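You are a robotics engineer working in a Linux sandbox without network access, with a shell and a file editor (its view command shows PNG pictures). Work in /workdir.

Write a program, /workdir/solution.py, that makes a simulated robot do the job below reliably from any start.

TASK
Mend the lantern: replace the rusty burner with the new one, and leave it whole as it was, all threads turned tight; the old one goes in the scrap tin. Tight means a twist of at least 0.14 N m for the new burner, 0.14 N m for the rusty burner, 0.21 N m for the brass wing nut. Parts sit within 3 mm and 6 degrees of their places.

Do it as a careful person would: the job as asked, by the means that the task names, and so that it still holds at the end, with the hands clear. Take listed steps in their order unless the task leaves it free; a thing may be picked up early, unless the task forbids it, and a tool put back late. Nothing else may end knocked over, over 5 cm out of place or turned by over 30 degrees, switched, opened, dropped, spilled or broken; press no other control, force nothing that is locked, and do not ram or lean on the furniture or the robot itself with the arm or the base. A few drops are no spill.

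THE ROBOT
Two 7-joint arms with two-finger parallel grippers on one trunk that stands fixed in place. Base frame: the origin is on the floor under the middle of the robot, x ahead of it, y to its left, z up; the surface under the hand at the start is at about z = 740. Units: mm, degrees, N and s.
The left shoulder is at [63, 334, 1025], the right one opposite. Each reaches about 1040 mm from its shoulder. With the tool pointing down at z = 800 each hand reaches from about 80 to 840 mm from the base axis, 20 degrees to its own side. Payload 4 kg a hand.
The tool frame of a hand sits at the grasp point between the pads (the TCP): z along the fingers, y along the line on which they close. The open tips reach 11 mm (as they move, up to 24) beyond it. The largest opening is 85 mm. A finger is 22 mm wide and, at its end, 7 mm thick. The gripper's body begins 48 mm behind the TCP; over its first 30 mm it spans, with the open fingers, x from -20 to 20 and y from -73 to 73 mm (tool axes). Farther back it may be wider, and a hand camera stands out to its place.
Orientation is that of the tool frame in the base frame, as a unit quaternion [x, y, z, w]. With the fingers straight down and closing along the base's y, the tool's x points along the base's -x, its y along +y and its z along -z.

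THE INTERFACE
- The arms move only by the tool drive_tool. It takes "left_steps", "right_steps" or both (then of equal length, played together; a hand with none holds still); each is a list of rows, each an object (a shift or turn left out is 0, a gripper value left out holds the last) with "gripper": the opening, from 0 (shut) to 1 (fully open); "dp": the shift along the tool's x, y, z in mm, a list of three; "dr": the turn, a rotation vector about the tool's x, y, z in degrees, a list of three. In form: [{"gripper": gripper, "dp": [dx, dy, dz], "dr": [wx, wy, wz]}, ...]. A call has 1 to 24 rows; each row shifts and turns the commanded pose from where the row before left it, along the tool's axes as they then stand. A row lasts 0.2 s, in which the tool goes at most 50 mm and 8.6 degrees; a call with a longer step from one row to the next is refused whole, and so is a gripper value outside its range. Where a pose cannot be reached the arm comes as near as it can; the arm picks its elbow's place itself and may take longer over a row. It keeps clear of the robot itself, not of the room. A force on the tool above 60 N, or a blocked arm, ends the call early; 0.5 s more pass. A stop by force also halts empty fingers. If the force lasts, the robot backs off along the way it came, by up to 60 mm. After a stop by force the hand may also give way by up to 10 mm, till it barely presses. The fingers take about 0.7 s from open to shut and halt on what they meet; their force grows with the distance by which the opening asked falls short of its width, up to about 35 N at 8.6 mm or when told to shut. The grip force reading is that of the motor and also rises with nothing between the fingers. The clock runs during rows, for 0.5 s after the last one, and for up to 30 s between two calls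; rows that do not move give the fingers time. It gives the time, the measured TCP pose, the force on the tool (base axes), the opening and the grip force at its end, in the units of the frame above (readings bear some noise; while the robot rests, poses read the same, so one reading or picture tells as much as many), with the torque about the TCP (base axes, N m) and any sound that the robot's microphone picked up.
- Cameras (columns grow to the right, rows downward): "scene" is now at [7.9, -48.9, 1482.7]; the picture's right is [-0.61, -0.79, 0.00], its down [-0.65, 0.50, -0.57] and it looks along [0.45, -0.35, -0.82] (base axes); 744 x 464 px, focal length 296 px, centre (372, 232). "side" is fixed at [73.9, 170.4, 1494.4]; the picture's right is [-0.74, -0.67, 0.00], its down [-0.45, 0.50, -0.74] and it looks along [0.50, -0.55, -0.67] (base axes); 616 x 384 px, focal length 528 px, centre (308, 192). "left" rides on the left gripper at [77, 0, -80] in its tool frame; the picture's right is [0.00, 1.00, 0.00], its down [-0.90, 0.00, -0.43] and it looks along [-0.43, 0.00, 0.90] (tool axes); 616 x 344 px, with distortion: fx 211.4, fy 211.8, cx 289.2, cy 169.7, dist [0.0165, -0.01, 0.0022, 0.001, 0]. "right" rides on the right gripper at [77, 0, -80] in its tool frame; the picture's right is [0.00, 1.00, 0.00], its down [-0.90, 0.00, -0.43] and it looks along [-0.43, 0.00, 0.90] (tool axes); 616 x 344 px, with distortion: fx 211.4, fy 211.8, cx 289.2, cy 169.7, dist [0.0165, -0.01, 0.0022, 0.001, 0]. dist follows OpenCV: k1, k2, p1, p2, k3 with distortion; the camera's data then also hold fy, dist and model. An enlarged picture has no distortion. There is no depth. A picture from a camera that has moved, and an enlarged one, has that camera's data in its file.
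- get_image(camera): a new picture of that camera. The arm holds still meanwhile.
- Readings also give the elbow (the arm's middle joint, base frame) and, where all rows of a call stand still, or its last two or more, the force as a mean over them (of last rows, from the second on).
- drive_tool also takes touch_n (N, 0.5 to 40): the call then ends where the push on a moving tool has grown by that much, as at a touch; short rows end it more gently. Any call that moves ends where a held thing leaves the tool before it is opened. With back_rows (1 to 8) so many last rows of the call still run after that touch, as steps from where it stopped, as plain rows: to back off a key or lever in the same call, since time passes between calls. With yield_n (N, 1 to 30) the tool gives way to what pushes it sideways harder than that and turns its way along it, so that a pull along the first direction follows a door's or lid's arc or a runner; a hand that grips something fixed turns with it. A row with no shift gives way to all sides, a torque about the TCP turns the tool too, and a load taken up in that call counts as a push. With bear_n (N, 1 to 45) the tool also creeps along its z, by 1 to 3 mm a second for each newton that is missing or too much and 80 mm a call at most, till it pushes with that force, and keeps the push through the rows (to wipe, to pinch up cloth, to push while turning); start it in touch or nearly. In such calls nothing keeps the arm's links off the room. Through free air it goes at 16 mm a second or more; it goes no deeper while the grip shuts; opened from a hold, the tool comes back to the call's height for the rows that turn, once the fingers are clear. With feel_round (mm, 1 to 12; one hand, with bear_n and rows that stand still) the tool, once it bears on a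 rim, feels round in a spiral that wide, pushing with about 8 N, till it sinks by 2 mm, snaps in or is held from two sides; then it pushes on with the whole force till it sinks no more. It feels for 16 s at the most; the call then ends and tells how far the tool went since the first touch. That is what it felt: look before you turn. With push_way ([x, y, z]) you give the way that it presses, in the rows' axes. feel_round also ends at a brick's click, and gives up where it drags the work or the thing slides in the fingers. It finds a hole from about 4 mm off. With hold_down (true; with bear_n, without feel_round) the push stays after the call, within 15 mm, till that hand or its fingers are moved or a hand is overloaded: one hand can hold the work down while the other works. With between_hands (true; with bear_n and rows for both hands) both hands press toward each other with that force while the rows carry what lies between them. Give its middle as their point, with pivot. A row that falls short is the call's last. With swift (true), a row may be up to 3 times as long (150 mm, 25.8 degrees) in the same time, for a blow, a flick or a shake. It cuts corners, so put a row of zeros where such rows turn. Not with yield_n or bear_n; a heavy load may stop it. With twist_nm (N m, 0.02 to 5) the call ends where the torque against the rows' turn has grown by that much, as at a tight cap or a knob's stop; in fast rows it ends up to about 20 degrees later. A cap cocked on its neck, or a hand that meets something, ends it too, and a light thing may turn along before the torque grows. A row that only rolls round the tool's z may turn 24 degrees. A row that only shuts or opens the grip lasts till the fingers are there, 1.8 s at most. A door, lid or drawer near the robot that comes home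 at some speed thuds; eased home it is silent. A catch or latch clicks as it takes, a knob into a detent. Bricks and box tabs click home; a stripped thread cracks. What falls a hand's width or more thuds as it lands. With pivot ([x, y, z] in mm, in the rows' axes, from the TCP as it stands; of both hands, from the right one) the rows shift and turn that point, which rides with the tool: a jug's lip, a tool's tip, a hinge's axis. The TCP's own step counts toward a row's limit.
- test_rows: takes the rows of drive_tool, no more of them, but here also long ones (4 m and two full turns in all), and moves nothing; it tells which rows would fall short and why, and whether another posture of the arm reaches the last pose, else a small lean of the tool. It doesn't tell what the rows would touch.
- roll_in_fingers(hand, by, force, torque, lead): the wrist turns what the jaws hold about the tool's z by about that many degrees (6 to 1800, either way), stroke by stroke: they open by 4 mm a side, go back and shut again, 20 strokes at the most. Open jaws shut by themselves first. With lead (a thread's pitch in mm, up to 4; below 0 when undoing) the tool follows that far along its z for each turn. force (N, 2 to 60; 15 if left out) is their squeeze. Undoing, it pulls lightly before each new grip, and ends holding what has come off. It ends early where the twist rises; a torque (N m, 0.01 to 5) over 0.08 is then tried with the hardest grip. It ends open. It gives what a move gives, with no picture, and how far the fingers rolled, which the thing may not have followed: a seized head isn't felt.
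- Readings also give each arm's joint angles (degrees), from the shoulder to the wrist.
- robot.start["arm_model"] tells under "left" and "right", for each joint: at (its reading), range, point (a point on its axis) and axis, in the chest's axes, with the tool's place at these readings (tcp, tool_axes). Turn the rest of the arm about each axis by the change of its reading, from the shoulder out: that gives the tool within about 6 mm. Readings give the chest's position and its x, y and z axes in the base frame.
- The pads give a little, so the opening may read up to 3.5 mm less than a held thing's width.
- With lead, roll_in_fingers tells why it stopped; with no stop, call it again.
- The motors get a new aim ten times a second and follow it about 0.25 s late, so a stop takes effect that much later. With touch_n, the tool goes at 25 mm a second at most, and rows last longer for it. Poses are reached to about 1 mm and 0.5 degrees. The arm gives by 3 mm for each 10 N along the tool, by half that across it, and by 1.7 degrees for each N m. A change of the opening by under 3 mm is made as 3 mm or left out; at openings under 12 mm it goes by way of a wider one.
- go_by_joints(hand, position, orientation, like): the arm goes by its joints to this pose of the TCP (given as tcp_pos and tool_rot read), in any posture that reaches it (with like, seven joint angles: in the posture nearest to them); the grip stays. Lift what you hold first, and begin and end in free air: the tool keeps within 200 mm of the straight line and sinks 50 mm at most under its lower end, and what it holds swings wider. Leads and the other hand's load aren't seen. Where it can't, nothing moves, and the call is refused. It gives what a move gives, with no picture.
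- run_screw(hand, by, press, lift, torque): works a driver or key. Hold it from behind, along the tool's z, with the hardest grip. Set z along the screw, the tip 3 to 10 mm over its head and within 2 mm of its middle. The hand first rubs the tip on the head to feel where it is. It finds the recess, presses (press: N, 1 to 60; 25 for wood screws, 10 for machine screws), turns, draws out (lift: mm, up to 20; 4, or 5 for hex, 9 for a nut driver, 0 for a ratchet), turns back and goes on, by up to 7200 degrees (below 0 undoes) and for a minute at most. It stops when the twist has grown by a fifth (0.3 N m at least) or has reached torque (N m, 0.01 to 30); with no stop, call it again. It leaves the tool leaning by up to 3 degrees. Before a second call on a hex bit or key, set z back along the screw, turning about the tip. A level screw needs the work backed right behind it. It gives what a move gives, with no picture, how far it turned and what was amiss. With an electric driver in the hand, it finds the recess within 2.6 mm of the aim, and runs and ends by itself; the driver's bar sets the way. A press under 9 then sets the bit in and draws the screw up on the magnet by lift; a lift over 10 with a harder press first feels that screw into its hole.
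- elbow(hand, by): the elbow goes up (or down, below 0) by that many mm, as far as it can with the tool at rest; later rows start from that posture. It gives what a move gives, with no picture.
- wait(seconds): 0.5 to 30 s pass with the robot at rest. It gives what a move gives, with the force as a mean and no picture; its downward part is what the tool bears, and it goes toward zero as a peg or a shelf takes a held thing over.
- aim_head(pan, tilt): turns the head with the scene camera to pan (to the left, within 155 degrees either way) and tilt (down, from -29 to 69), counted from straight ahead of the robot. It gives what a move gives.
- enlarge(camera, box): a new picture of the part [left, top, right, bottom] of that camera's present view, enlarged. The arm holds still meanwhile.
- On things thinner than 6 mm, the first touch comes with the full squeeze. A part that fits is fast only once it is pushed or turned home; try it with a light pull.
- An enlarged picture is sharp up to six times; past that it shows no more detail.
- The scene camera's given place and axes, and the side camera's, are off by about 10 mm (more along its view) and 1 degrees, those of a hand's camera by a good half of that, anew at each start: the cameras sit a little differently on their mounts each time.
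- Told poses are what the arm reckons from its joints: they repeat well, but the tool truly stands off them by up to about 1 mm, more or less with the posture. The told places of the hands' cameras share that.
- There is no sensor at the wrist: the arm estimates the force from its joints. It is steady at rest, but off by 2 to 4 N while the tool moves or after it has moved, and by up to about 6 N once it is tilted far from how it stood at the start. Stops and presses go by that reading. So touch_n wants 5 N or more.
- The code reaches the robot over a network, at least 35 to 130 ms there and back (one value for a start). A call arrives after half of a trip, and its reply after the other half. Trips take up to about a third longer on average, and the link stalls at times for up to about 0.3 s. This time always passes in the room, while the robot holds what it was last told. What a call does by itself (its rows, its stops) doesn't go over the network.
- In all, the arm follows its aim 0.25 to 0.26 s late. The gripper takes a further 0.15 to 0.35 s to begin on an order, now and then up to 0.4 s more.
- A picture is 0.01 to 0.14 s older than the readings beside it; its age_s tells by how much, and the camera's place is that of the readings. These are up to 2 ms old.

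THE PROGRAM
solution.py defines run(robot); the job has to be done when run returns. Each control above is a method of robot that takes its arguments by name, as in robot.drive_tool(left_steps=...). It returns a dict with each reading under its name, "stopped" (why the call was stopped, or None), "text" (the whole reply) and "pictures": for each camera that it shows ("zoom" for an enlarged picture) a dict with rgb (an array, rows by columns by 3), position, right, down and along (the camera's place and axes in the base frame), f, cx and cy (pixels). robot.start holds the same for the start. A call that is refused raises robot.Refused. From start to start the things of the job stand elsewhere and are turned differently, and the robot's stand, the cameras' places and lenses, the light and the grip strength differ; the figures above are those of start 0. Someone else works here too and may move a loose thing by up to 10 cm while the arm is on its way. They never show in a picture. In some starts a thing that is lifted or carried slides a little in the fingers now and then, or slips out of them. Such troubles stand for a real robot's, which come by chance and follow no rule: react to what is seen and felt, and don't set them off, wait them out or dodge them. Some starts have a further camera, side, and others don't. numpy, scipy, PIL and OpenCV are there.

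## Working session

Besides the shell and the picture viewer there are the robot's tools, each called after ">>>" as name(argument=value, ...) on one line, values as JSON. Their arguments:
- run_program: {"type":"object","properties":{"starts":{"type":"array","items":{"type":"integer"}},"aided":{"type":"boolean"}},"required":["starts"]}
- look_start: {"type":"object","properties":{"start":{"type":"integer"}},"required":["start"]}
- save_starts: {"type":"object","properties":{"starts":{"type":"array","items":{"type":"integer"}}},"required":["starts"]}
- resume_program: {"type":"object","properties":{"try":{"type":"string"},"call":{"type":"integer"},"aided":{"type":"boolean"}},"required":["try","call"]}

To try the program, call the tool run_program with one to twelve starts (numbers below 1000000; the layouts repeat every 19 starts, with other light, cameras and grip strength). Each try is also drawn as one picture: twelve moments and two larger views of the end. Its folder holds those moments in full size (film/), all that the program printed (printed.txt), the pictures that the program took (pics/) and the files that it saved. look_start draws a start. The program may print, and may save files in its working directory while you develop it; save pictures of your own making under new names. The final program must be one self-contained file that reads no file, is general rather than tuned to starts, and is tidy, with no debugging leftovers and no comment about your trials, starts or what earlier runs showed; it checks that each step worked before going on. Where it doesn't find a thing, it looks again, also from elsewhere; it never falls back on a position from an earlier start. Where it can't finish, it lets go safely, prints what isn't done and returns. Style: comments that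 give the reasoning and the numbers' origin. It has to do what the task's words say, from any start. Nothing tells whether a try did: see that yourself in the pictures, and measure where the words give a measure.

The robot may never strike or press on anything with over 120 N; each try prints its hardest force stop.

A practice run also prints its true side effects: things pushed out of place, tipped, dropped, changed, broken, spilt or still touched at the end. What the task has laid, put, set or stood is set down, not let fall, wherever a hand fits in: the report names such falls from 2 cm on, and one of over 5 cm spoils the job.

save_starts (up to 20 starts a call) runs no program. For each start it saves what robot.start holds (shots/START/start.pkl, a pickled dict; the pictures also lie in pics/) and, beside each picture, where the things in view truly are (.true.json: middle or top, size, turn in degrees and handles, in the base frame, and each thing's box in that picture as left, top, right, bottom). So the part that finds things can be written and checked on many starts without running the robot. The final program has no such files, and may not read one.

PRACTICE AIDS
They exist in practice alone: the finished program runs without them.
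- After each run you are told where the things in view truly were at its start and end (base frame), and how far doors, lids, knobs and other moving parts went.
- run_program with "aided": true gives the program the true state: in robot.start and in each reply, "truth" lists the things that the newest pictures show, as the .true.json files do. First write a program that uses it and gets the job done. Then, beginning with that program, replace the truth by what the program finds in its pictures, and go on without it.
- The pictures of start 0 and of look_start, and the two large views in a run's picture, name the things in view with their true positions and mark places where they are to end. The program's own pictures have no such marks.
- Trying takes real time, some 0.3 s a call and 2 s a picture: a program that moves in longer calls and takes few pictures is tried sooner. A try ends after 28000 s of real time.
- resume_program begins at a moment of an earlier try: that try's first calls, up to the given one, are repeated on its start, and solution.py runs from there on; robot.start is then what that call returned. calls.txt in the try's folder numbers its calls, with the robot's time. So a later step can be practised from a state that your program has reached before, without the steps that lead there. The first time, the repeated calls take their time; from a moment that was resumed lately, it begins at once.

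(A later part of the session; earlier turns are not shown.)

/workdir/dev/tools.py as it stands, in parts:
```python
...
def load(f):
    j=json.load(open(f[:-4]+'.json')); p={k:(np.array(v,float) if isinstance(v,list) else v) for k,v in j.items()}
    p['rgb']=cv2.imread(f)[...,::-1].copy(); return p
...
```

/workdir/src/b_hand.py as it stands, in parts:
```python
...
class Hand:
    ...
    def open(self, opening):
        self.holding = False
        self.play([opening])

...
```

>>> run_program(starts=[0,10,12,4,6,13], aided=true)

```text
start 0: the program ran to its end; ended at 467 s after 209 calls; force stops 0; side effects: lantern tank is still touched; lantern old is still touched; picture: runs/031_start0/film.png
truly, at the start (base frame, mm): lantern tank middle [519.0, -271.0, 820.0], turned -95.0 degrees; globe cup middle [519.0, -271.0, 805.0], turned -95.0 degrees; glass globe middle [519.0, -271.0, 842.0], turned -95.0 degrees; lantern hood middle [519.0, -271.0, 913.0], turned -95.0 degrees; new burner middle [530.0, -48.0, 759.0], turned -162.0 degrees; brass wing nut middle [524.0, -211.0, 896.0], turned -95.0 degrees; brass wing nut middle [514.0, -331.0, 896.0], turned -95.0 degrees; rusty burner middle [519.0, -271.0, 802.0], turned -95.0 degrees; scrap tin top [575.0, -450.0, 744.0], turned -90.0 degrees
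truly, at the end (base frame, mm): lantern tank middle [542.0, -144.0, 820.0], turned -15.0 degrees; globe cup middle [380.0, -451.0, 746.0], turned -16.0 degrees; glass globe middle [470.0, -312.0, 781.0], turned -14.0 degrees; lantern hood middle [390.0, -580.0, 777.0], turned -15.0 degrees; new burner middle [380.0, -341.0, 759.0], turned -164.0 degrees; brass wing nut middle [371.0, -111.0, 750.0], turned -66.0 degrees; brass wing nut middle [376.0, -223.0, 750.0], turned -35.0 degrees; rusty burner middle [543.0, -145.0, 816.0], turned -104.0 degrees; scrap tin top [575.0, -450.0, 744.0], turned -90.0 degrees; scrap tin middle [575.0, -450.0, 757.0], turned -90.0 degrees; fork bracket middle [510.0, 292.0, 802.0], turned -90.0 degrees; fork bracket middle [585.0, 292.0, 802.0], turned -90.0 degrees
EXC Refused('row 1 steps farther than a row can; nothing moved') at call 208

start 10: the program ran to its end; ended at 422 s after 192 calls; force stops 1, the hardest at 65 N; side effects: lantern tank is still touched; lantern old is still touched; lantern globe is still touched; picture: runs/031_start10/film.png
truly, at the start (base frame, mm): lantern tank middle [723.0, -153.0, 820.0], turned -12.0 degrees; globe cup middle [723.0, -153.0, 805.0], turned -12.0 degrees; glass globe middle [723.0, -153.0, 842.0], turned -12.0 degrees; lantern hood middle [723.0, -153.0, 913.0], turned -12.0 degrees; new burner middle [681.0, 55.0, 759.0], turned 151.0 degrees; brass wing nut middle [664.0, -141.0, 896.0], turned -12.0 degrees; brass wing nut middle [782.0, -165.0, 896.0], turned -12.0 degrees; rusty burner middle [723.0, -153.0, 802.0], turned -12.0 degrees; scrap tin top [675.0, -400.0, 744.0], turned -90.0 degrees; scrap tin middle [675.0, -400.0, 757.0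], turned -90.0 degrees
truly, at the end (base frame, mm): lantern tank middle [496.0, -294.0, 820.0], turned -21.0 degrees; globe cup middle [439.0, -375.0, 746.0], turned -28.0 degrees; glass globe middle [439.0, -375.0, 783.0], turned -28.0 degrees; lantern hood middle [389.0, -579.0, 777.0], turned -15.0 degrees; new burner middle [380.0, -340.0, 759.0], turned 105.0 degrees; brass wing nut middle [370.0, -110.0, 750.0], turned -67.0 degrees; brass wing nut middle [371.0, -220.0, 750.0], turned -36.0 degrees; rusty burner middle [496.0, -294.0, 802.0], turned -21.0 degrees; scrap tin top [675.0, -400.0, 744.0], turned -90.0 degrees; scrap tin middle [675.0, -400.0, 757.0], turned -90.0 degrees; fork bracket middle [610.0, 342.0, 802.0], turned -90.0 degrees
EXC Trouble('no grip on the globe cup') at call 192

start 12: the program ran to its end; ended at 486 s after 215 calls; force stops 0; side effects: lantern tank is still touched; lantern old is still touched; picture: runs/031_start12/film.png
truly, at the start (base frame, mm): lantern tank middle [494.0, -187.0, 820.0], turned -93.0 degrees; globe cup middle [494.0, -187.0, 805.0], turned -93.0 degrees; glass globe middle [494.0, -187.0, 842.0], turned -93.0 degrees; lantern hood middle [494.0, -187.0, 913.0], turned -93.0 degrees; new burner middle [751.0, 56.0, 759.0], turned 134.0 degrees; brass wing nut middle [498.0, -127.0, 896.0], turned -93.0 degrees; brass wing nut middle [491.0, -247.0, 896.0], turned -93.0 degrees; rusty burner middle [494.0, -187.0, 802.0], turned -93.0 degrees; scrap tin top [575.0, -400.0, 744.0], turned -90.0 degrees; scrap tin middle [575.0, -400.0, 757.0], turned -90.0 degrees
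truly, at the end (base frame, mm): lantern tank middle [542.0, -143.0, 820.0], turned -15.0 degrees; globe cup middle [380.0, -450.0, 746.0], turned -15.0 degrees; glass globe middle [459.0, -290.0, 781.0], turned -15.0 degrees; lantern hood middle [388.0, -580.0, 777.0], turned -15.0 degrees; new burner middle [380.0, -340.0, 759.0], turned 90.0 degrees; brass wing nut middle [371.0, -110.0, 750.0], turned -66.0 degrees; brass wing nut middle [371.0, -220.0, 750.0], turned -37.0 degrees; rusty burner middle [543.0, -143.0, 814.0], turned -105.0 degrees; scrap tin top [575.0, -400.0, 744.0], turned -90.0 degrees; scrap tin middle [575.0, -400.0, 757.0], turned -90.0 degrees; lantern leaflet middle [858.0, -316.0, 873.0], turned -83.0 degrees; fork bracket middle [510.0, 342.0, 802.0], turned -90.0 degrees; fork bracket middle [585.0, 342.0, 802.0], turned -90.0 degrees
EXC Refused('row 1 steps farther than a row can; nothing moved') at call 214

start 4: the program ran to its end; ended at 462 s after 207 calls; force stops 0; side effects: lantern tank is still touched; lantern old is still touched; picture: runs/031_start4/film.png
truly, at the start (base frame, mm): lantern tank middle [595.0, -103.0, 820.0], turned -135.0 degrees; globe cup middle [595.0, -103.0, 805.0], turned -135.0 degrees; glass globe middle [595.0, -103.0, 842.0], turned -135.0 degrees; lantern hood middle [595.0, -103.0, 913.0], turned -135.0 degrees; new burner middle [725.0, 55.0, 759.0], turned -63.0 degrees; brass wing nut middle [637.0, -61.0, 896.0], turned -135.0 degrees; brass wing nut middle [553.0, -146.0, 896.0], turned -135.0 degrees; rusty burner middle [595.0, -103.0, 802.0], turned -135.0 degrees; scrap tin top [564.0, -305.0, 744.0], turned 140.0 degrees; scrap tin middle [564.0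, -305.0, 757.0], turned 140.0 degrees
truly, at the end (base frame, mm): lantern tank middle [544.0, -116.0, 820.0], turned 166.0 degrees; globe cup middle [350.0, -431.0, 746.0], turned 165.0 degrees; glass globe middle [450.0, -391.0, 781.0], turned 165.0 degrees; lantern hood middle [390.0, -550.0, 777.0], turned 165.0 degrees; new burner middle [380.0, -311.0, 759.0], turned -125.0 degrees; brass wing nut middle [373.0, -192.0, 750.0], turned 145.0 degrees; brass wing nut middle [371.0, -80.0, 750.0], turned 113.0 degrees; rusty burner middle [544.0, -117.0, 815.0], turned 78.0 degrees; scrap tin top [564.0, -305.0, 744.0], turned 140.0 degrees; scrap tin middle [564.0, -305.0, 757.0], turned 140.0 degrees; fork bracket middle [510.0, 342.0, 802.0], turned -90.0 degrees; fork bracket middle [585.0, 342.0, 802.0], turned -90.0 degrees; lantern leaflet middle [838.0, -457.0, 873.0], turned -85.0 degrees
EXC Refused('row 1 steps farther than a row can; nothing moved') at call 206

start 6: the program ran to its end; ended at 63 s after 45 calls; force stops 0; side effects: none; picture: runs/031_start6/film.png
truly, at the start (base frame, mm): lantern tank middle [703.0, -140.0, 820.0], turned -80.0 degrees; globe cup middle [703.0, -140.0, 805.0], turned -80.0 degrees; glass globe middle [703.0, -140.0, 842.0], turned -80.0 degrees; lantern hood middle [703.0, -140.0, 913.0], turned -80.0 degrees; new burner middle [636.0, -314.0, 759.0], turned 145.0 degrees; brass wing nut middle [693.0, -81.0, 896.0], turned -80.0 degrees; brass wing nut middle [714.0, -199.0, 896.0], turned -80.0 degrees; rusty burner middle [703.0, -140.0, 802.0], turned -80.0 degrees; scrap tin top [675.0, -450.0, 744.0], turned -90.0 degrees; fork bracket middle [610.0, 292.0, 802.0],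 turned -90.0 degrees; fork bracket middle [685.0, 293.0, 802.0], turned -90.0 degrees
truly, at the end (base frame, mm): lantern tank middle [703.0, -140.0, 820.0], turned -80.0 degrees; globe cup middle [703.0, -140.0, 805.0], turned -80.0 degrees; glass globe middle [703.0, -140.0, 842.0], turned -80.0 degrees; lantern hood middle [703.0, -140.0, 913.0], turned -80.0 degrees; new burner middle [380.0, -339.0, 759.0], turned 164.0 degrees; brass wing nut middle [693.0, -81.0, 896.0], turned -80.0 degrees; brass wing nut middle [714.0, -199.0, 896.0], turned -80.0 degrees; rusty burner middle [703.0, -140.0, 802.0], turned -80.0 degrees; scrap tin top [675.0, -450.0, 744.0], turned -90.0 degrees; fork bracket middle [610.0, 292.0, 802.0], turned -90.0 degrees; scrap tin middle [675.0, -450.0, 757.0], turned -90.0 degrees; lantern leaflet middle [864.0, -459.0, 873.0], turned -95.0 degrees; fork bracket middle [685.0, 293.0, 802.0], turned -90.0 degrees
EXC Trouble('the right hand does not get to its place') at call 45

start 13: the program ran to its end; ended at 480 s after 207 calls; force stops 0; side effects: lantern tank is still touched; lantern old is still touched; picture: runs/031_start13/film.png
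truly, at the start (base frame, mm): lantern tank middle [481.0, -70.0, 820.0], turned -165.0 degrees; globe cup middle [481.0, -70.0, 805.0], turned -165.0 degrees; glass globe middle [481.0, -70.0, 842.0], turned -165.0 degrees; lantern hood middle [481.0, -70.0, 913.0], turned -165.0 degrees; new burner middle [612.0, -110.0, 759.0], turned -58.0 degrees; brass wing nut middle [539.0, -55.0, 896.0], turned -165.0 degrees; brass wing nut middle [423.0, -85.0, 896.0], turned -165.0 degrees; rusty burner middle [481.0, -70.0, 802.0], turned -165.0 degrees; scrap tin top [604.0, -287.0, 744.0], turned -18.0 degrees; scrap tin middle [604.0, -287.0, 757.0], turned -18.0 degrees; fork bracket middle [510.0, 342.0, 802.0], turned -90.0 degrees; fork bracket middle [585.0, 342.0, 802.0], turned -90.0 degrees
truly, at the end (base frame, mm): lantern tank middle [522.0, -125.0, 820.0], turned 161.0 degrees; globe cup middle [359.0, -419.0, 746.0], turned 165.0 degrees; glass globe middle [449.0, -280.0, 781.0], turned 165.0 degrees; lantern hood middle [379.0, -549.0, 777.0], turned 165.0 degrees; new burner middle [359.0, -310.0, 759.0], turned -59.0 degrees; brass wing nut middle [356.0, -192.0, 750.0], turned 145.0 degrees; brass wing nut middle [350.0, -81.0, 750.0], turned 113.0 degrees; rusty burner middle [521.0, -124.0, 815.0], turned 72.0 degrees; scrap tin top [604.0, -287.0, 744.0], turned -18.0 degrees; scrap tin middle [604.0, -287.0, 757.0], turned -18.0 degrees; fork bracket middle [510.0, 342.0, 802.0], turned -90.0 degrees; fork bracket middle [585.0, 342.0, 802.0], turned -90.0 degrees; lantern leaflet middle [829.0, -425.0, 873.0], turned -94.0 degrees
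EXC Refused('row 1 steps farther than a row can; nothing moved') at call 206
```

```bash
cd /workdir && cut -c1-210 runs/031_start0/log.txt | sed -n '1,75p;140,215p' | sed 's/|tank.*t0//' | cut -c1-170
```

```text
1 t5 survey L13 [458.6 -22.2 1164.5] b100 F[1 0 2] Tz0.01 w0.0 J46,-128 e1361 |nut 524 -211 896 y-95 t0  
2 t8 survey L8 [430.4 259.3 1080.3] b100 F[2 -0 0] Tz-0.09 w0.0 J54,-99 e1436 |bracket 510 292 802 y-90 t0  
3 t9 survey/lift_elbow Lelbow [430.4 259.2 1080.2] b100 F[2 -0 0] Tz-0.10 w0.0 J54,-99 e1436 |bracket 510 292 802 y-90 t0  
4 t12 survey/survey R9 [480.1 -169.5 1100.3] b-114 F[-1 1 -0] Tz-0.05 w85.3 J-22,-141 e1419 |nut 524 -211 896 y-95 t0  
5 t13 survey/survey/lift_elbow Relbow [480.0 -169.9 1100.2] b-114 F[-1 1 -0] Tz-0.05 w85.3 J-22,-141 e1420 |nut 524 -211 896 y-95 t0  
6 survey/survey/shoot PIC
7 t15 survey/survey R4 [480.6 -170.0 1100.0] b-24 F[-2 2 0] Tz-0.07 w85.3 J-64,-68 e1390 |nut 524 -211 896 y-95 t0  
8 survey/survey/shoot PIC
9 t17 survey/survey R4 [479.6 -169.4 1099.8] b66 F[1 1 -0] Tz-0.03 w85.3 J-90,8 e1336 |nut 524 -211 896 y-95 t0  
10 survey/survey/shoot PIC
11 t19 survey/survey R4 [480.3 -170.1 1100.3] b157 F[0 0 1] Tz-0.01 w85.3 J-109,87 e1268 |nut 524 -211 896 y-95 t0  
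12 survey/survey/shoot PIC
13 t20 survey/calibrate R4 [515.7 -246.5 999.8] b143 F[-0 1 1] Tz-0.07 w85.3 J-93,86 e1273 |hood 519 -271 913 y-95 t0  
14 survey/calibrate/shoot PIC
15 t22 survey/calibrate R4 [515.8 -246.1 1000.3] b53 F[0 2 0] Tz-0.06 w85.3 J-25,33 e1405 |hood 519 -271 913 y-95 t0  
16 t23 survey/calibrate R2 [522.2 -295.4 999.8] b53 F[0 3 -2] Tz0.10 w85.3 J-25,39 e1405 |hood 519 -271 913 y-95 t0  
17 survey/calibrate/shoot PIC
18 t25 survey/calibrate R4 [521.9 -295.8 1000.4] b-37 F[0 1 1] Tz-0.04 w85.3 J46,-22 e1396 |hood 519 -271 913 y-95 t0  
19 t26 survey/calibrate R2 [515.4 -246.2 1000.1] b-37 F[-0 0 1] Tz0.09 w85.3 J45,-29 e1397 |hood 519 -271 913 y-95 t0  
20 survey/calibrate/shoot PIC
21 t28 survey/calibrate R4 [515.7 -245.9 1000.2] b-127 F[-0 2 -0] Tz0.01 w85.3 J87,-96 e1317 |hood 519 -271 913 y-95 t0  
22 t29 survey/calibrate R2 [522.0 -295.7 999.7] b-127 F[-0 3 -1] Tz0.00 w85.3 J85,-91 e1324 |hood 519 -271 913 y-95 t0  
23 survey/calibrate/shoot PIC
24 t32 survey/calibrate/lift_elbow Relbow [522.4 -295.9 1000.0] b-127 F[-1 1 -1] Tz0.04 w85.3 J28,-120 e1407 |hood 519 -271 913 y-95 t0  
25 t36 pick_up/travel R16 [529.6 -48.5 809.8] b-12 F[-1 1 2] Tz-0.06 w50.3 J-3,-44 e1316 |burner 530 -48 759 y-162 t0  
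26 find/on_bench/shoot PIC
27 t36 pick_up/close_on R1 [529.5 -48.5 809.6] b-12 F[-0 1 2] Tz-0.07 w50.3 J-3,-45 e1316 |burner 530 -48 759 y-162 t0  
28 t39 pick_up/close_on R9 [529.9 -48.6 768.8] b-12 F[-1 0 2] Tz-0.10 w50.3 J-3,-45 e1296 |burner 530 -48 759 y-162 t0  
29 t41 pick_up/close_on/shut R1 [529.8 -48.6 768.8] b-12 F[-1 0 2] Tz-0.08 w34.0 J-3,-45 e1296 |burner 530 -49 759 y-162 t0  
30 t42  R2 [530.1 -48.5 776.8] b-12 F[0 0 -2] Tz-0.26 w34.0 J-3,-45 e1300 |burner 530 -49 767 y-162 t0  
31 t46 park/set_down/travel R21 [379.3 -340.3 776.6] b-15 F[-0 2 0] Tz-0.04 w34.0 J-5,-20 e1383 |burner 379 -341 767 y-164 t0  
32 t48 park/set_down R8 [379.9 -340.4 768.9] b-15 F[0 -0 1] Tz-0.08 w34.0 J-4,-21 e1378 |burner 380 -341 759 y-164 t0  ['stopped in row 7 (right hand): the force on the t
33 t50 set_down/let_go/open R1 [380.0 -340.4 768.9] b-15 F[0 -0 0] Tz-0.07 w50.0 J-4,-21 e1378 |burner 380 -341 759 y-164 t0  
34 t51 park/set_down R3 [379.1 -340.6 809.8] b-15 F[0 -0 0] Tz-0.07 w50.0 J-6,-19 e1402 |burner 380 -341 759 y-164 t0  
35 find/on_bench/shoot PIC
36 t54 carry_lantern/pick_up/travel R9 [519.0 -270.8 977.7] b-50 F[-1 1 0] Tz-0.02 w70.0 J-2,-58 e1408 |hood 519 -271 913 y-95 t0  
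37 find/on_bench/shoot PIC
38 t54 carry_lantern/pick_up/close_on R1 [518.9 -270.8 977.7] b-50 F[-1 1 0] Tz-0.04 w70.0 J-2,-58 e1408 |hood 519 -271 913 y-95 t0  
39 t57 carry_lantern/pick_up/close_on R11 [518.6 -270.9 926.7] b-50 F[-0 1 1] Tz0.04 w70.0 J-2,-58 e1398 |hood 519 -271 913 y-95 t0  
40 t59 pick_up/close_on/shut R1 [519.1 -270.7 926.8] b-50 F[-0 0 0] Tz0.05 w36.4 J-2,-58 e1398 |hood 519 -271 913 y-95 t0  
41 t60 carry_lantern R3 [518.9 -271.1 934.0] b-50 F[-1 1 -6] Tz-0.19 w36.4 J-2,-58 e1400 |hood 519 -271 920 y-95 t0  
42 t63 carry_lantern/set_down/travel R10 [539.8 -139.5 934.0] b30 F[-0 1 -6] Tz-0.08 w36.4 J-23,-2 e1368 |hood 540 -140 920 y-15 t0  
43 t65 carry_lantern/set_down R7 [539.4 -139.2 927.0] b30 F[-0 2 -1] Tz-0.07 w36.4 J-22,-3 e1367 |hood 539 -140 913 y-15 t0  ['stopped in row 7 (right hand): the force on
44 t66 set_down/let_go/open R1 [539.4 -139.2 927.0] b30 F[-1 -0 0] Tz-0.20 w70.0 J-22,-3 e1367 |hood 539 -139 913 y-15 t0  
45 t68 carry_lantern/set_down R4 [539.5 -138.9 978.5] b30 F[-1 0 -2] Tz0.03 w70.0 J-23,-2 e1378 |hood 539 -139 913 y-15 t0  
46 find/on_bench/shoot PIC
47 t71 hold_down L8 [514.3 2.9 979.8] b101 F[-1 -2 -1] Tz0.06 w0.0 J19,-44 e1380 |nut 481 -124 896 y-15 t0  
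48 t72 hold_down/lift_elbow Lelbow [514.2 2.7 979.5] b101 F[-1 -2 -2] Tz0.06 w0.0 J19,-44 e1380 |nut 481 -124 896 y-15 t0  
49 t73 hold_down L5 [513.9 2.9 869.1] b100 F[0 0 0] Tz0.02 w0.0 J15,-25 e1314 |nut 481 -124 896 y-15 t0  
50 t75 hold_down L5 [527.9 -76.1 811.1] b101 F[-1 0 -2] Tz0.26 w0.0 J12,-24 e1261 |burner 539 -139 802 y-15 t0  
51 t77 hold_down L10 [527.2 -76.0 798.2] b101 F[0 1 0] Tz0.25 w0.0 J11,-22 e1251 |burner 539 -139 802 y-15 t0  ['stopped in row 9 (left hand): the force on the tool chang
52 t79 hold_down L5 [527.9 -76.1 797.7] b99 F[-8 9 31] Tz0.09 w0.0 J11,-20 e1243 |burner 540 -140 802 y-15 t0  
53 t80 lift_elbow Relbow [538.6 -139.0 978.5] b30 F[-1 1 -0] Tz-0.02 w70.0 J-8,5 e1384 |hood 540 -140 913 y-15 t0  
54 t83 undo_nut/over_lantern/travel R8 [481.0 -122.9 939.3] b-15 F[-1 2 0] Tz0.15 w23.1 J1,-40 e1399 |nut 482 -125 896 y-15 t0  
55 over_lantern/on_lantern/shoot PIC
56 over_lantern/on_lantern/shoot PIC
57 t84 undo_nut R1 [480.9 -122.7 939.3] b-15 F[-0 2 1] Tz0.13 w23.1 J1,-40 e1399 |nut 482 -125 896 y-15 t0  
58 t85 undo_nut/close_on R1 [482.0 -123.7 940.0] b-15 F[0 2 1] Tz0.05 w23.1 J1,-40 e1399 |nut 482 -125 896 y-15 t0  
59 t87 undo_nut/close_on R6 [481.6 -123.6 912.7] b-15 F[-0 1 0] Tz-0.07 w23.1 J1,-40 e1392 |nut 482 -125 896 y-15 t0  
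60 t88 undo_nut/close_on/shut R1 [481.9 -124.5 912.3] b-15 F[-1 0 2] Tz-0.07 w13.9 J1,-40 e1392 |nut 482 -125 896 y-15 t0  
61 t90 undo_nut R7 [482.3 -124.9 912.6] b135 F[-1 -3 -0] Tz0.02 w13.9 J-80,63 e1267 |nut 482 -125 896 y134 t0  
62 t96 undo_nut/stroke_back R16 [481.9 -124.4 912.7] b-45 F[-1 0 1] Tz-0.11 w13.9 J53,-42 e1358 |nut 482 -125 896 y134 t0  
63 t99 undo_nut R8 [482.9 -125.6 913.2] b135 F[-2 -4 -1] Tz-0.16 w13.9 J-82,61 e1258 |nut 482 -126 897 y-47 t0  
64 t105 undo_nut/stroke_back R16 [481.2 -124.2 913.0] b-45 F[-2 -1 -0] Tz-0.03 w13.9 J50,-44 e1364 |nut 482 -126 897 y-46 t0  
65 t108 undo_nut R8 [483.8 -126.1 913.3] b135 F[-0 -2 0] Tz-0.15 w13.9 J-84,60 e1248 |nut 482 -126 897 y133 t0  
66 t114 undo_nut/stroke_back R16 [481.1 -123.9 913.4] b-45 F[-1 1 1] Tz-0.03 w13.9 J48,-45 e1366 |nut 482 -126 897 y133 t0  
67 t116 undo_nut R8 [483.9 -126.6 913.3] b134 F[-0 -5 0] Tz-0.04 w13.9 J-86,59 e1239 |nut 482 -126 898 y-49 t0  
68 t122 undo_nut/stroke_back R16 [481.3 -124.1 913.6] b-45 F[-3 0 -0] Tz0.03 w13.9 J45,-47 e1370 |nut 482 -126 898 y-49 t0  
69 t125 undo_nut R8 [483.6 -126.3 914.2] b134 F[-1 -1 -0] Tz-0.05 w13.9 J-88,58 e1230 |nut 483 -126 898 y129 t0  
70 t131 undo_nut/stroke_back R16 [481.3 -124.5 914.6] b-45 F[-0 0 1] Tz0.03 w13.9 J43,-48 e1373 |nut 483 -126 898 y130 t0  
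71 t133 undo_nut R8 [482.7 -125.6 915.0] b135 F[-0 -4 1] Tz-0.01 w13.3 J-90,57 e1222 |nut 483 -126 898 y-66 t0  
72 t139 undo_nut/stroke_back R16 [481.2 -124.1 914.6] b-45 F[0 1 1] Tz-0.02 w13.3 J41,-49 e1376 |nut 483 -126 898 y-66 t0  
73 t142 undo_nut R8 [483.4 -126.3 915.3] b135 F[0 -4 0] Tz-0.03 w13.3 J-92,56 e1213 |nut 482 -125 899 y114 t0  
74 t148 undo_nut/stroke_back R16 [481.7 -124.4 915.1] b-45 F[-1 0 1] Tz0.01 w13.3 J38,-51 e1378 |nut 482 -125 899 y114 t0  
75 t151 undo_nut R8 [482.8 -125.9 915.5] b135 F[-3 -3 -1] Tz-0.05 w12.9 J-73,67 e1298 |nut 482 -126 899 y-67 t0  
140 t342 lift_off/over_lantern/travel R10 [540.4 -140.1 978.6] b-15 F[-1 2 0] Tz-0.12 w55.1 J-26,-48 e1375 |hood 542 -145 913 y-15 t0  
141 over_lantern/on_lantern/shoot PIC
142 over_lantern/on_lantern/shoot PIC
143 t343 lift_off/close_on R1 [542.5 -144.5 979.2] b-15 F[-1 2 0] Tz-0.07 w55.1 J-25,-47 e1375 |hood 542 -145 913 y-15 t0  
144 t346 lift_off/close_on R11 [542.4 -144.6 923.6] b-15 F[-0 1 0] Tz-0.04 w55.1 J-25,-49 e1362 |hood 542 -145 913 y-15 t0  
145 t348 lift_off/close_on/shut R1 [542.0 -144.1 924.0] b-15 F[-3 1 1] Tz-0.01 w36.7 J-25,-49 e1362 |hood 543 -145 913 y-15 t0  
146 t350 lift_off R8 [542.1 -144.6 954.1] b-15 F[1 0 -3] Tz-0.10 w36.7 J-26,-48 e1370 |hood 543 -145 943 y-15 t0  
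147 t356 park/set_down/travel R24 [389.7 -579.2 797.1] b-15 F[-0 3 -1] Tz-0.02 w36.7 J-22,-1 e1360 |hood 390 -580 786 y-15 t0  
148 t358 park/set_down R7 [389.3 -578.8 787.8] b-15 F[0 2 0] Tz-0.01 w36.7 J-22,-2 e1355 |hood 390 -580 777 y-15 t0  ['stopped in row 7 (right hand): the force on the too
149 t359 set_down/let_go/open R1 [389.6 -578.5 787.7] b-15 F[-1 1 2] Tz0.07 w63.2 J-22,-2 e1355 |hood 390 -580 777 y-15 t0  
150 t360 park/set_down R4 [389.1 -579.1 842.5] b-15 F[0 2 -2] Tz0.02 w63.2 J-25,2 e1381 |hood 390 -580 777 y-15 t0  
151 find/on_bench/shoot PIC
152 t364 lift_off/over_lantern/travel R14 [541.9 -142.8 909.3] b-15 F[0 1 1] Tz0.03 w58.5 J-26,-50 e1357 |globe 542 -146 842 y-16 t0  
153 t364 over_lantern/travel/arrive R1 [542.2 -144.7 913.3] b-15 F[-0 2 -1] Tz-0.02 w58.5 J-27,-50 e1360 |globe 542 -146 842 y-16 t0  
154 over_lantern/on_lantern/shoot PIC
155 over_lantern/on_lantern/shoot PIC
156 t366 lift_off/close_on R1 [542.8 -147.2 913.0] b-15 F[1 2 -1] Tz-0.11 w58.5 J-27,-50 e1360 |globe 542 -146 842 y-16 t0  
157 t367 lift_off/close_on R6 [541.7 -146.7 886.3] b-15 F[-0 -0 0] Tz-0.13 w58.5 J-26,-51 e1352 |globe 542 -146 842 y-16 t0  
158 t369 lift_off/close_on/shut R1 [541.9 -146.8 886.9] b-15 F[-0 2 2] Tz-0.14 w42.2 J-27,-51 e1351 |globe 542 -147 842 y-15 t0  
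159 t371 lift_off R4 [542.1 -146.8 894.8] b-15 F[0 2 -2] Tz0.03 w42.2 J-27,-51 e1354 |globe 542 -147 849 y-15 t0  
160 lift_off/cup_stays/shoot PIC
   # cup 806.00
161 t374 lift_off Rwait [542.2 -146.7 894.5] b-15 F[0 2 -2] Tz0.03 w42.2 J-27,-51 e1353 |globe 542 -147 849 y-15 t0  
162 lift_off/cup_stays/shoot PIC
   # cup 806.00
163 t378 lift_off Rwait [542.2 -146.7 894.6] b-15 F[0 2 -2] Tz0.03 w42.2 J-27,-51 e1353 |globe 542 -147 849 y-15 t0  
164 lift_off/cup_stays/shoot PIC
   # cup 799.00
165 t380 lift_off R5 [542.7 -146.1 916.7] b-15 F[-1 1 -3] Tz0.00 w42.2 J-28,-50 e1360 |globe 542 -147 871 y-15 t0  
166 t383 park/set_down/travel R11 [469.5 -310.8 834.0] b-14 F[2 1 -1] Tz-0.03 w42.2 J-26,-37 e1378 |globe 469 -311 789 y-15 t0  
167 t385 park/set_down R8 [469.6 -311.1 826.4] b-14 F[0 -0 -1] Tz0.00 w42.2 J-25,-37 e1374 |globe 469 -311 781 y-14 t0  ['stopped in row 7 (right hand): the force on the 
168 t386 set_down/let_go/open R1 [469.7 -311.6 826.3] b-14 F[-0 0 -1] Tz-0.03 w66.0 J-25,-37 e1374 |globe 470 -312 781 y-14 t0  
169 t387 park/set_down R2 [469.9 -311.7 853.1] b-14 F[-1 0 -2] Tz0.00 w66.0 J-27,-35 e1386 |globe 470 -312 781 y-14 t0  
170 find/on_bench/shoot PIC
171 t389 lift_off/over_lantern/travel R7 [542.0 -144.3 839.7] b-15 F[1 1 -1] Tz-0.06 w66.0 J-24,-52 e1335  
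172 over_lantern/on_lantern/shoot PIC
173 over_lantern/on_lantern/shoot PIC
174 t390 lift_off/close_on R1 [542.2 -145.8 839.7] b-15 F[-0 2 -0] Tz-0.04 w66.0 J-24,-52 e1335  
175 t392 lift_off/close_on R4 [542.1 -145.8 823.3] b-15 F[-1 1 1] Tz0.05 w66.0 J-23,-52 e1328 |burner 542 -144 802 y-15 t0  
176 t394 lift_off/close_on/shut R1 [542.3 -145.3 823.9] b-15 F[-2 2 2] Tz-0.03 w54.4 J-23,-52 e1328 |burner 542 -144 802 y-15 t0  
177 t396 lift_off R8 [542.1 -145.5 853.4] b-15 F[-1 2 -2] Tz-0.21 w54.4 J-24,-51 e1341 |cup 542 -146 835 y-16 t0  
178 t400 park/set_down/travel R17 [379.6 -449.9 771.6] b-15 F[0 3 0] Tz-0.13 w54.4 J-19,-21 e1369 |cup 379 -450 753 y-16 t0  
179 t402 park/set_down R7 [379.9 -450.0 765.3] b-15 F[0 1 2] Tz-0.08 w54.4 J-18,-22 e1365 |cup 379 -450 747 y-16 t0  ['stopped in row 6 (right hand): the force on the too
180 t403 set_down/let_go/open R1 [380.4 -450.7 765.7] b-15 F[0 1 0] Tz-0.07 w74.5 J-18,-22 e1365 |cup 380 -451 746 y-16 t0  
181 t404 park/set_down R2 [380.0 -450.2 781.2] b-15 F[-0 0 -3] Tz-0.08 w74.5 J-20,-20 e1375 |cup 380 -451 746 y-16 t0  
182 find/on_bench/shoot PIC
183 t407 undo_burner/over_lantern/travel R13 [542.5 -144.2 853.5] b-15 F[-0 1 -0] Tz0.05 w42.5 J-25,-52 e1340  
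184 over_lantern/on_lantern/shoot PIC
185 over_lantern/on_lantern/shoot PIC
186 t408 undo_burner R1 [542.5 -144.5 853.8] b-15 F[0 1 0] Tz0.05 w42.5 J-25,-52 e1340  
187 t410 undo_burner R8 [541.8 -144.5 816.2] b-15 F[-0 0 0] Tz-0.05 w42.5 J-23,-53 e1325 |burner 542 -144 802 y-15 t0  
188 t413 undo_burner/stroke_back R6 [542.1 -144.9 816.7] b-70 F[-0 -0 -0] Tz0.00 w33.7 J17,-78 e1333 |burner 542 -144 802 y-15 t0  
189 t415 undo_burner R10 [542.2 -143.8 817.6] b40 F[0 4 -1] Tz-0.07 w33.7 J-12,10 e1333 |burner 542 -144 803 y95 t0  
190 t420 undo_burner/stroke_back R8 [542.0 -144.4 818.3] b-70 F[-2 2 2] Tz-0.02 w33.7 J67,-47 e1240 |burner 542 -144 803 y95 t0  
191 t422 undo_burner R5 [541.8 -144.1 818.8] b40 F[-2 3 2] Tz-0.15 w33.7 J-13,10 e1333 |burner 542 -144 803 y-155 t0  
192 t425 undo_burner/stroke_back R8 [542.0 -144.5 818.8] b-70 F[-2 -0 2] Tz-0.04 w33.7 J67,-47 e1241 |burner 542 -144 803 y-155 t0  
193 t427 undo_burner R5 [541.9 -143.8 819.0] b40 F[-3 2 1] Tz-0.15 w33.7 J-13,10 e1333 |burner 542 -144 804 y-45 t0  
194 t431 undo_burner/stroke_back R8 [542.1 -144.9 818.8] b-70 F[-0 1 -0] Tz-0.15 w34.0 J67,-47 e1241 |burner 542 -144 804 y-45 t0  
195 t433 undo_burner R5 [541.9 -143.9 819.4] b40 F[-2 2 -2] Tz0.01 w34.0 J-13,10 e1334 |burner 542 -144 804 y66 t0  
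196 t437 undo_burner/stroke_back R8 [542.3 -145.0 819.6] b-70 F[1 1 -1] Tz0.03 w34.0 J67,-47 e1242 |burner 542 -144 804 y66 t0  
197 t439 undo_burner R5 [542.1 -143.6 820.0] b40 F[-2 2 1] Tz-0.18 w34.0 J-13,10 e1334 |burner 542 -144 805 y176 t0  
198 t443 undo_burner/stroke_back R8 [542.1 -144.6 820.1] b-70 F[-1 0 -1] Tz-0.02 w34.0 J67,-48 e1243 |burner 542 -144 805 y176 t0  
199 t445 undo_burner R5 [542.0 -144.0 820.6] b40 F[-2 3 -2] Tz-0.08 w34.0 J-13,10 e1334 |burner 542 -144 806 y-74 t0  
200 t449 undo_burner/stroke_back R8 [542.0 -144.5 820.6] b-70 F[-1 1 1] Tz-0.07 w34.0 J67,-48 e1243 |burner 542 -144 806 y-74 t0  
201 t451 undo_burner R5 [541.6 -144.1 821.3] b40 F[-2 3 -1] Tz-0.07 w34.0 J-13,10 e1335 |burner 542 -144 806 y37 t0  
202 t455 undo_burner/stroke_back R8 [542.1 -145.2 821.3] b-70 F[0 -0 -0] Tz-0.10 w33.7 J67,-48 e1245 |burner 542 -144 806 y36 t0  
203 t457 undo_burner R5 [542.3 -143.6 821.8] b40 F[0 4 -1] Tz0.04 w33.7 J-14,10 e1335 |burner 542 -144 807 y147 t0  
204 t458 undo_burner/comes_free R4 [542.3 -143.7 821.8] b40 F[-0 4 -0] Tz0.01 w33.7 J-13,10 e1335 |burner 542 -144 807 y147 t0  ['stopped in row 4 (right hand): the force
205 t459 undo_burner/comes_free R1 [542.3 -143.7 821.8] b40 F[-2 4 0] Tz0.05 w33.7 J-13,10 e1335 |burner 542 -144 807 y146 t0  
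206 t463 undo_burner/stroke_back R8 [542.0 -144.5 820.6] b-70 F[-1 0 -2] Tz-0.14 w33.7 J66,-48 e1245 |burner 542 -144 807 y146 t0  
207 t465 undo_burner R5 [542.2 -144.3 822.0] b40 F[-0 3 -2] Tz0.02 w33.7 J-14,10 e1335 |burner 542 -145 808 y-103 t0  
208 t466 undo_burner/comes_free R4 [542.9 -144.3 829.7] b40 F[-1 2 -2] Tz0.06 w33.7 J-14,10 e1338 |burner 543 -145 816 y-104 t0  
Traceback (most recent call last):
  File "solution.py", line 982, in run
    _run(robot)
    ~~~~^^^^^^^
```

```bash
cd /workdir && tail -28 runs/031_start10/log.txt | head -18| cut -c1-250; echo; grep -v "^ " runs/031_start6/log.txt | tail -9 | cut -c1-330; grep -h MOVED runs/031*/log.txt; grep -h "# cup" runs/031*/log.txt | tr '\n' ' '
```

```text
   # cup 806.00
179 t403 lift_off Rwait [542.0 -145.6 893.3] b-17 F[2 1 0] Tz-0.13 w43.2 J-18,-48 e1360 |globe 543 -146 849 y-17 t0 |tank 543 -146 820 y-17 t0 
180 t405 lift_off R5 [542.2 -145.4 915.6] b-17 F[1 1 -1] Tz-0.07 w43.2 J-18,-47 e1366 |globe 543 -145 872 y-17 t0 |tank 543 -146 820 y-17 t0 
181 t407 park/set_down/travel R11 [467.4 -309.0 832.3] b-15 F[2 1 0] Tz0.03 w43.2 J-16,-31 e1384 |globe 468 -309 788 y-15 t0 |tank 543 -146 820 y-17 t0 
182 t409 park/set_down R8 [468.5 -309.3 826.9] b-15 F[1 2 1] Tz0.01 w43.2 J-16,-30 e1381 |globe 469 -309 783 y-15 t0 |tank 543 -146 820 y-17 t0 ['stopped in row 6 (right hand): the force on the tool changed by as much as was asked; the commanded pose
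183 t410 set_down/let_go/open R1 [467.8 -309.3 826.8] b-15 F[0 2 0] Tz0.03 w66.0 J-16,-31 e1381 |globe 469 -310 783 y-15 t0 |tank 543 -146 820 y-17 t0 
184 t411 park/set_down R2 [468.2 -308.6 853.2] b-15 F[1 0 -0] Tz-0.07 w66.0 J-16,-29 e1392 |globe 469 -310 783 y-15 t0 |tank 543 -146 820 y-17 t0 
185 find/on_bench/shoot PIC
186 t414 lift_off/over_lantern/travel R7 [542.0 -145.6 839.1] b-17 F[1 2 1] Tz0.04 w66.0 J-14,-47 e1341 |tank 543 -146 820 y-17 t0 |tank 543 -146 820 y-17 t0 
187 over_lantern/on_lantern/shoot PIC
188 over_lantern/on_lantern/shoot PIC
189 t418 lift_off/close_on R13 [484.1 -298.5 809.4] b-16 F[8 17 51] Tz-0.02 w73.2 J-18,-30 e1372 |burner 501 -277 802 y-24 t0 |tank 501 -277 820 y-24 t0 
190 t419 lift_off/close_on R4 [485.2 -298.6 807.3] b-16 F[1 1 1] Tz0.07 w84.4 J-19,-29 e1372 |burner 499 -284 802 y-24 t0 |tank 499 -284 820 y-24 t0 ['stops so far: 1, the hardest at 65 N', 'stopped in row 3 (right hand): the force on the tool passed
191 t421 lift_off/close_on/open R1 [484.3 -298.8 807.8] b-16 F[2 2 0] Tz0.06 w66.4 J-18,-30 e1373 |burner 499 -285 802 y-24 t0 |tank 499 -285 820 y-24 t0 ['stops so far: 1, the hardest at 65 N']
192 t422 lift_off/close_on R4 [476.3 -307.2 797.7] b-17 F[5 6 33] Tz0.14 w68.4 J-13,-34 e1367 |burner 496 -294 802 y-21 t0 |tank 496 -294 820 y-21 t0 ['stops so far: 1, the hardest at 65 N']
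Traceback (most recent call last):
  File "solution.py", line 982, in run
    _run(robot)

39 t56 set_down/let_go/open R1 [380.0 -338.8 768.9] b-15 F[1 -1 2] Tz0.16 w49.9 J144,-64 e1358 |burner 380 -339 759 y164 t0 |tank 703 -140 820 y-80 t0 
40 t57 park/set_down R3 [379.5 -338.7 810.6] b-15 F[2 1 -0] Tz0.03 w49.9 J134,-57 e1378 |burner 380 -339 759 y164 t0 |tank 703 -140 820 y-80 t0 
41 find/on_bench/shoot PIC
42 t61 carry_lantern/pick_up/travel R13 [674.0 -155.4 982.0] b-47 F[0 -0 -0] Tz-0.19 w69.8 J96,-91 e1215 |hood 703 -140 913 y-80 t0 |tank 703 -140 820 y-80 t0 
43 t62 pick_up/travel/arrive R3 [674.9 -155.6 982.0] b-48 F[1 0 -0] Tz0.03 w69.8 J96,-91 e1215 |hood 703 -140 913 y-80 t0 |tank 703 -140 820 y-80 t0 
44 t62 pick_up/travel/arrive R3 [675.7 -156.1 981.8] b-48 F[0 0 -0] Tz0.07 w69.8 J96,-91 e1215 |hood 703 -140 913 y-80 t0 |tank 703 -140 820 y-80 t0 
45 t63 pick_up/travel/arrive R3 [677.4 -156.4 982.2] b-48 F[0 0 1] Tz-0.08 w69.8 J96,-92 e1216 |hood 703 -140 913 y-80 t0 |tank 703 -140 820 y-80 t0 
Traceback (most recent call last):
<run_path>.Trouble: the right hand does not get to its place
   # cup 806.00    # cup 806.00    # cup 799.00    # cup 806.00    # cup 806.00    # cup 806.00    # cup 806.00    # cup 806.00    # cup 806.00    # cup 806.00    # cup 806.00    # cup 806.00    # cup 806.00    # cup 805.00    # cup 805.00    # cup 805.00    # cup 805.00    # cup 805.00    # cup 799.00    # cup 799.00    # cup 799.00 
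```

```bash
cd /workdir && python3 -c "
import pickle
for s in (6,10,13):
  for d in pickle.load(open('runs/031_start%d/shots.pkl'%s,'rb'))[:14]: print(s,d['call'],d['where'][-22:],d['last']['right_tcp_pos'],d['last']['right_joint angles'],d['last']['right_elbow'])
" | sed -n '1,11p;19,24p'; sed -n 24,33p runs/031_start6/log.txt | cut -c1-120; grep -h hold_down runs/031*/log.txt | grep -E "L(9|10|11) |L5.*F.-?[0-9]+ -?[0-9]+ [23][0-9]" | cut -c1-170; ls runs/031_start6/film
```

```text
6 6 survey/survey/shoot [479.9, -169.3, 1100.2] [173.6, -21.0, 142.8, 75.0, 12.6, 87.8, 126.6] [207.9, -330.1, 1419.0]
6 8 survey/survey/shoot [479.5, -170.6, 1100.3] [176.5, -20.3, 147.7, 74.8, 10.6, 87.8, 38.0] [203.9, -321.9, 1420.0]
6 10 survey/survey/shoot [479.9, -169.6, 1099.9] [176.5, -20.3, 147.8, 74.9, 10.5, 87.5, -51.7] [204.1, -322.1, 1421.1]
6 12 survey/survey/shoot [480.1, -169.7, 1099.8] [176.5, -20.5, 147.3, 74.7, 11.2, 87.8, -142.2] [204.8, -321.9, 1420.0]
6 14 survey/calibrate/shoot [647.6, -132.1, 999.7] [175.4, -64.6, 89.7, 47.2, 71.1, 106.5, -164.1] [437.1, -349.0, 1211.0]
6 18 survey/calibrate/shoot [661.9, -178.1, 998.6] [171.8, -64.4, 91.4, 45.5, 70.1, 106.8, -68.4] [434.9, -372.0, 1212.1]
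6 24 survey/calibrate/shoot [647.6, -133.5, 1000.0] [175.3, -64.6, 89.7, 47.2, 71.0, 106.6, 15.5] [437.0, -349.0, 1211.1]
6 28 survey/calibrate/shoot [661.9, -178.1, 999.4] [172.2, -65.4, 88.4, 45.4, 73.4, 108.5, 111.1] [437.9, -370.0, 1206.1]
6 32 find/on_bench/shoot [636.0, -313.6, 810.1] [159.5, -55.1, 140.3, 76.9, 36.8, 60.9, -59.8] [386.9, -435.0, 1269.0]
6 41 find/on_bench/shoot [379.5, -338.7, 810.6] [141.1, -33.5, 134.3, 129.8, 45.1, 33.9, -56.6] [248.1, -460.9, 1378.0]
10 6 survey/survey/shoot [480.2, -169.9, 1099.7] [30.8, 18.7, 15.2, 74.3, -5.0, 87.5, -129.7] [180.1, -264.7, 1423.0]
10 26 find/on_bench/shoot [679.1, 53.3, 811.0] [27.6, 66.1, -14.0, 39.7, 13.9, 67.2, -6.1] [403.0, -157.2, 1196.9]
10 35 find/on_bench/shoot [376.9, -340.3, 810.2] [-1.3, 23.3, -1.5, 136.3, 11.7, 13.0, -26.0] [225.8, -339.0, 1410.9]
10 37 find/on_bench/shoot [720.5, -153.1, 978.2] [15.6, 52.3, -3.4, 37.4, 6.8, 83.6, -30.1] [381.9, -245.9, 1282.9]
10 46 find/on_bench/shoot [536.8, -139.7, 979.0] [21.8, 26.6, -4.5, 85.2, 8.1, 62.3, -44.1] [235.9, -265.1, 1401.1]
10 55 ntern/on_lantern/shoot [483.2, -125.8, 940.1] [21.2, 27.7, -6.7, 90.8, 3.7, 61.7, -42.5] [244.2, -265.1, 1398.0]
10 56 ntern/on_lantern/shoot [483.2, -125.8, 940.1] [21.2, 27.7, -6.7, 90.8, 3.7, 61.7, -42.5] [244.2, -265.1, 1398.0]
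24 survey/calibrate/shoot PIC
25 t34 survey/calibrate R4 [648.0 -133.6 999.3] b151 F[1 -1 3] Tz0.15 w85.0 J88,105 e1206 |hood 703 -140 913 y-80 t0 |ta
26 t35 survey/calibrate R2 [661.4 -181.3 999.7] b151 F[1 -0 -0] Tz-0.04 w85.0 J87,110 e1205 |hood 703 -140 913 y-80 t0 |
27 t36 survey/calibrate/arrive R1 [661.9 -178.1 999.4] b152 F[1 -2 0] Tz-0.10 w85.0 J88,111 e1206 |hood 703 -140 913 y-8
28 survey/calibrate/shoot PIC
29 t38 survey/calibrate/lift_elbow Relbow [662.4 -178.1 1000.3] b152 F[0 -1 1] Tz-0.01 w85.0 J123,120 e1275 |hood 703 -1
30 t44 pick_up/travel R24 [636.4 -316.2 810.8] b-35 F[1 -0 2] Tz0.01 w50.3 J140,-60 e1269 |burner 636 -314 759 y145 t0 |
31 t44 pick_up/travel/arrive R1 [636.0 -313.6 810.1] b-35 F[0 0 3] Tz0.03 w50.3 J140,-60 e1269 |burner 636 -314 759 y145
32 find/on_bench/shoot PIC
33 t45 pick_up/close_on R1 [636.0 -313.5 810.1] b-35 F[-0 0 3] Tz0.02 w50.3 J140,-60 e1269 |burner 636 -314 759 y145 t0 
51 t77 hold_down L10 [527.2 -76.0 798.2] b101 F[0 1 0] Tz0.25 w0.0 J11,-22 e1251 |burner 539 -139 802 y-15 t0 |tank 539 -139 820 y-15 t0 ['stopped in row 9 (left hand): t
52 t79 hold_down L5 [527.9 -76.1 797.7] b99 F[-8 9 31] Tz0.09 w0.0 J11,-20 e1243 |burner 540 -140 802 y-15 t0 |tank 540 -140 820 y-15 t0 
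51 t77 hold_down L10 [528.8 -77.8 798.1] b100 F[-2 2 -1] Tz-0.05 w0.0 J12,-22 e1249 |burner 541 -140 802 y-14 t0 |tank 541 -140 820 y-14 t0 ['stopped in row 10 (left hand
52 t79 hold_down L5 [532.1 -81.7 797.5] b98 F[-8 8 30] Tz-0.07 w0.0 J11,-20 e1239 |burner 542 -144 802 y-17 t0 |tank 542 -144 820 y-17 t0 
52 t81 hold_down L10 [527.8 -77.2 798.4] b100 F[0 0 1] Tz0.05 w0.0 J-6,-18 e1253 |burner 540 -140 802 y-15 t0 |tank 540 -140 820 y-15 t0 ['stopped in row 9 (left hand): t
53 t82 hold_down L5 [529.2 -78.2 797.6] b99 F[-4 9 30] Tz-0.28 w0.0 J-6,-15 e1244 |burner 541 -141 802 y-16 t0 |tank 541 -141 820 y-16 t0 
52 t83 hold_down L11 [508.1 -46.4 797.9] b100 F[2 -2 0] Tz-0.57 w0.0 J8,-16 e1259 |burner 520 -110 802 y165 t0 |tank 520 -110 820 y165 t0 ['stopped in row 10 (left hand):
53 t84 hold_down L5 [508.5 -46.4 797.1] b99 F[-6 7 32] Tz-0.57 w0.0 J7,-14 e1251 |burner 521 -111 802 y164 t0 |tank 521 -111 820 y164 t0 
52 t78 hold_down L11 [530.5 -48.3 798.3] b99 F[-1 1 5] Tz0.28 w0.0 J1,-18 e1255 |burner 541 -111 802 y166 t0 |tank 541 -111 820 y166 t0 ['stopped in row 11 (left hand): t
53 t79 hold_down L5 [530.7 -49.0 797.6] b98 F[-9 8 32] Tz0.47 w0.0 J0,-16 e1248 |burner 542 -111 802 y165 t0 |tank 542 -111 820 y165 t0 
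00_0s.png
01_5s.png
02_12s.png
03_19s.png
04_26s.png
05_31s.png
06_38s.png
07_44s.png
08_49s.png
09_54s.png
10_61s.png
11_63s.png
```

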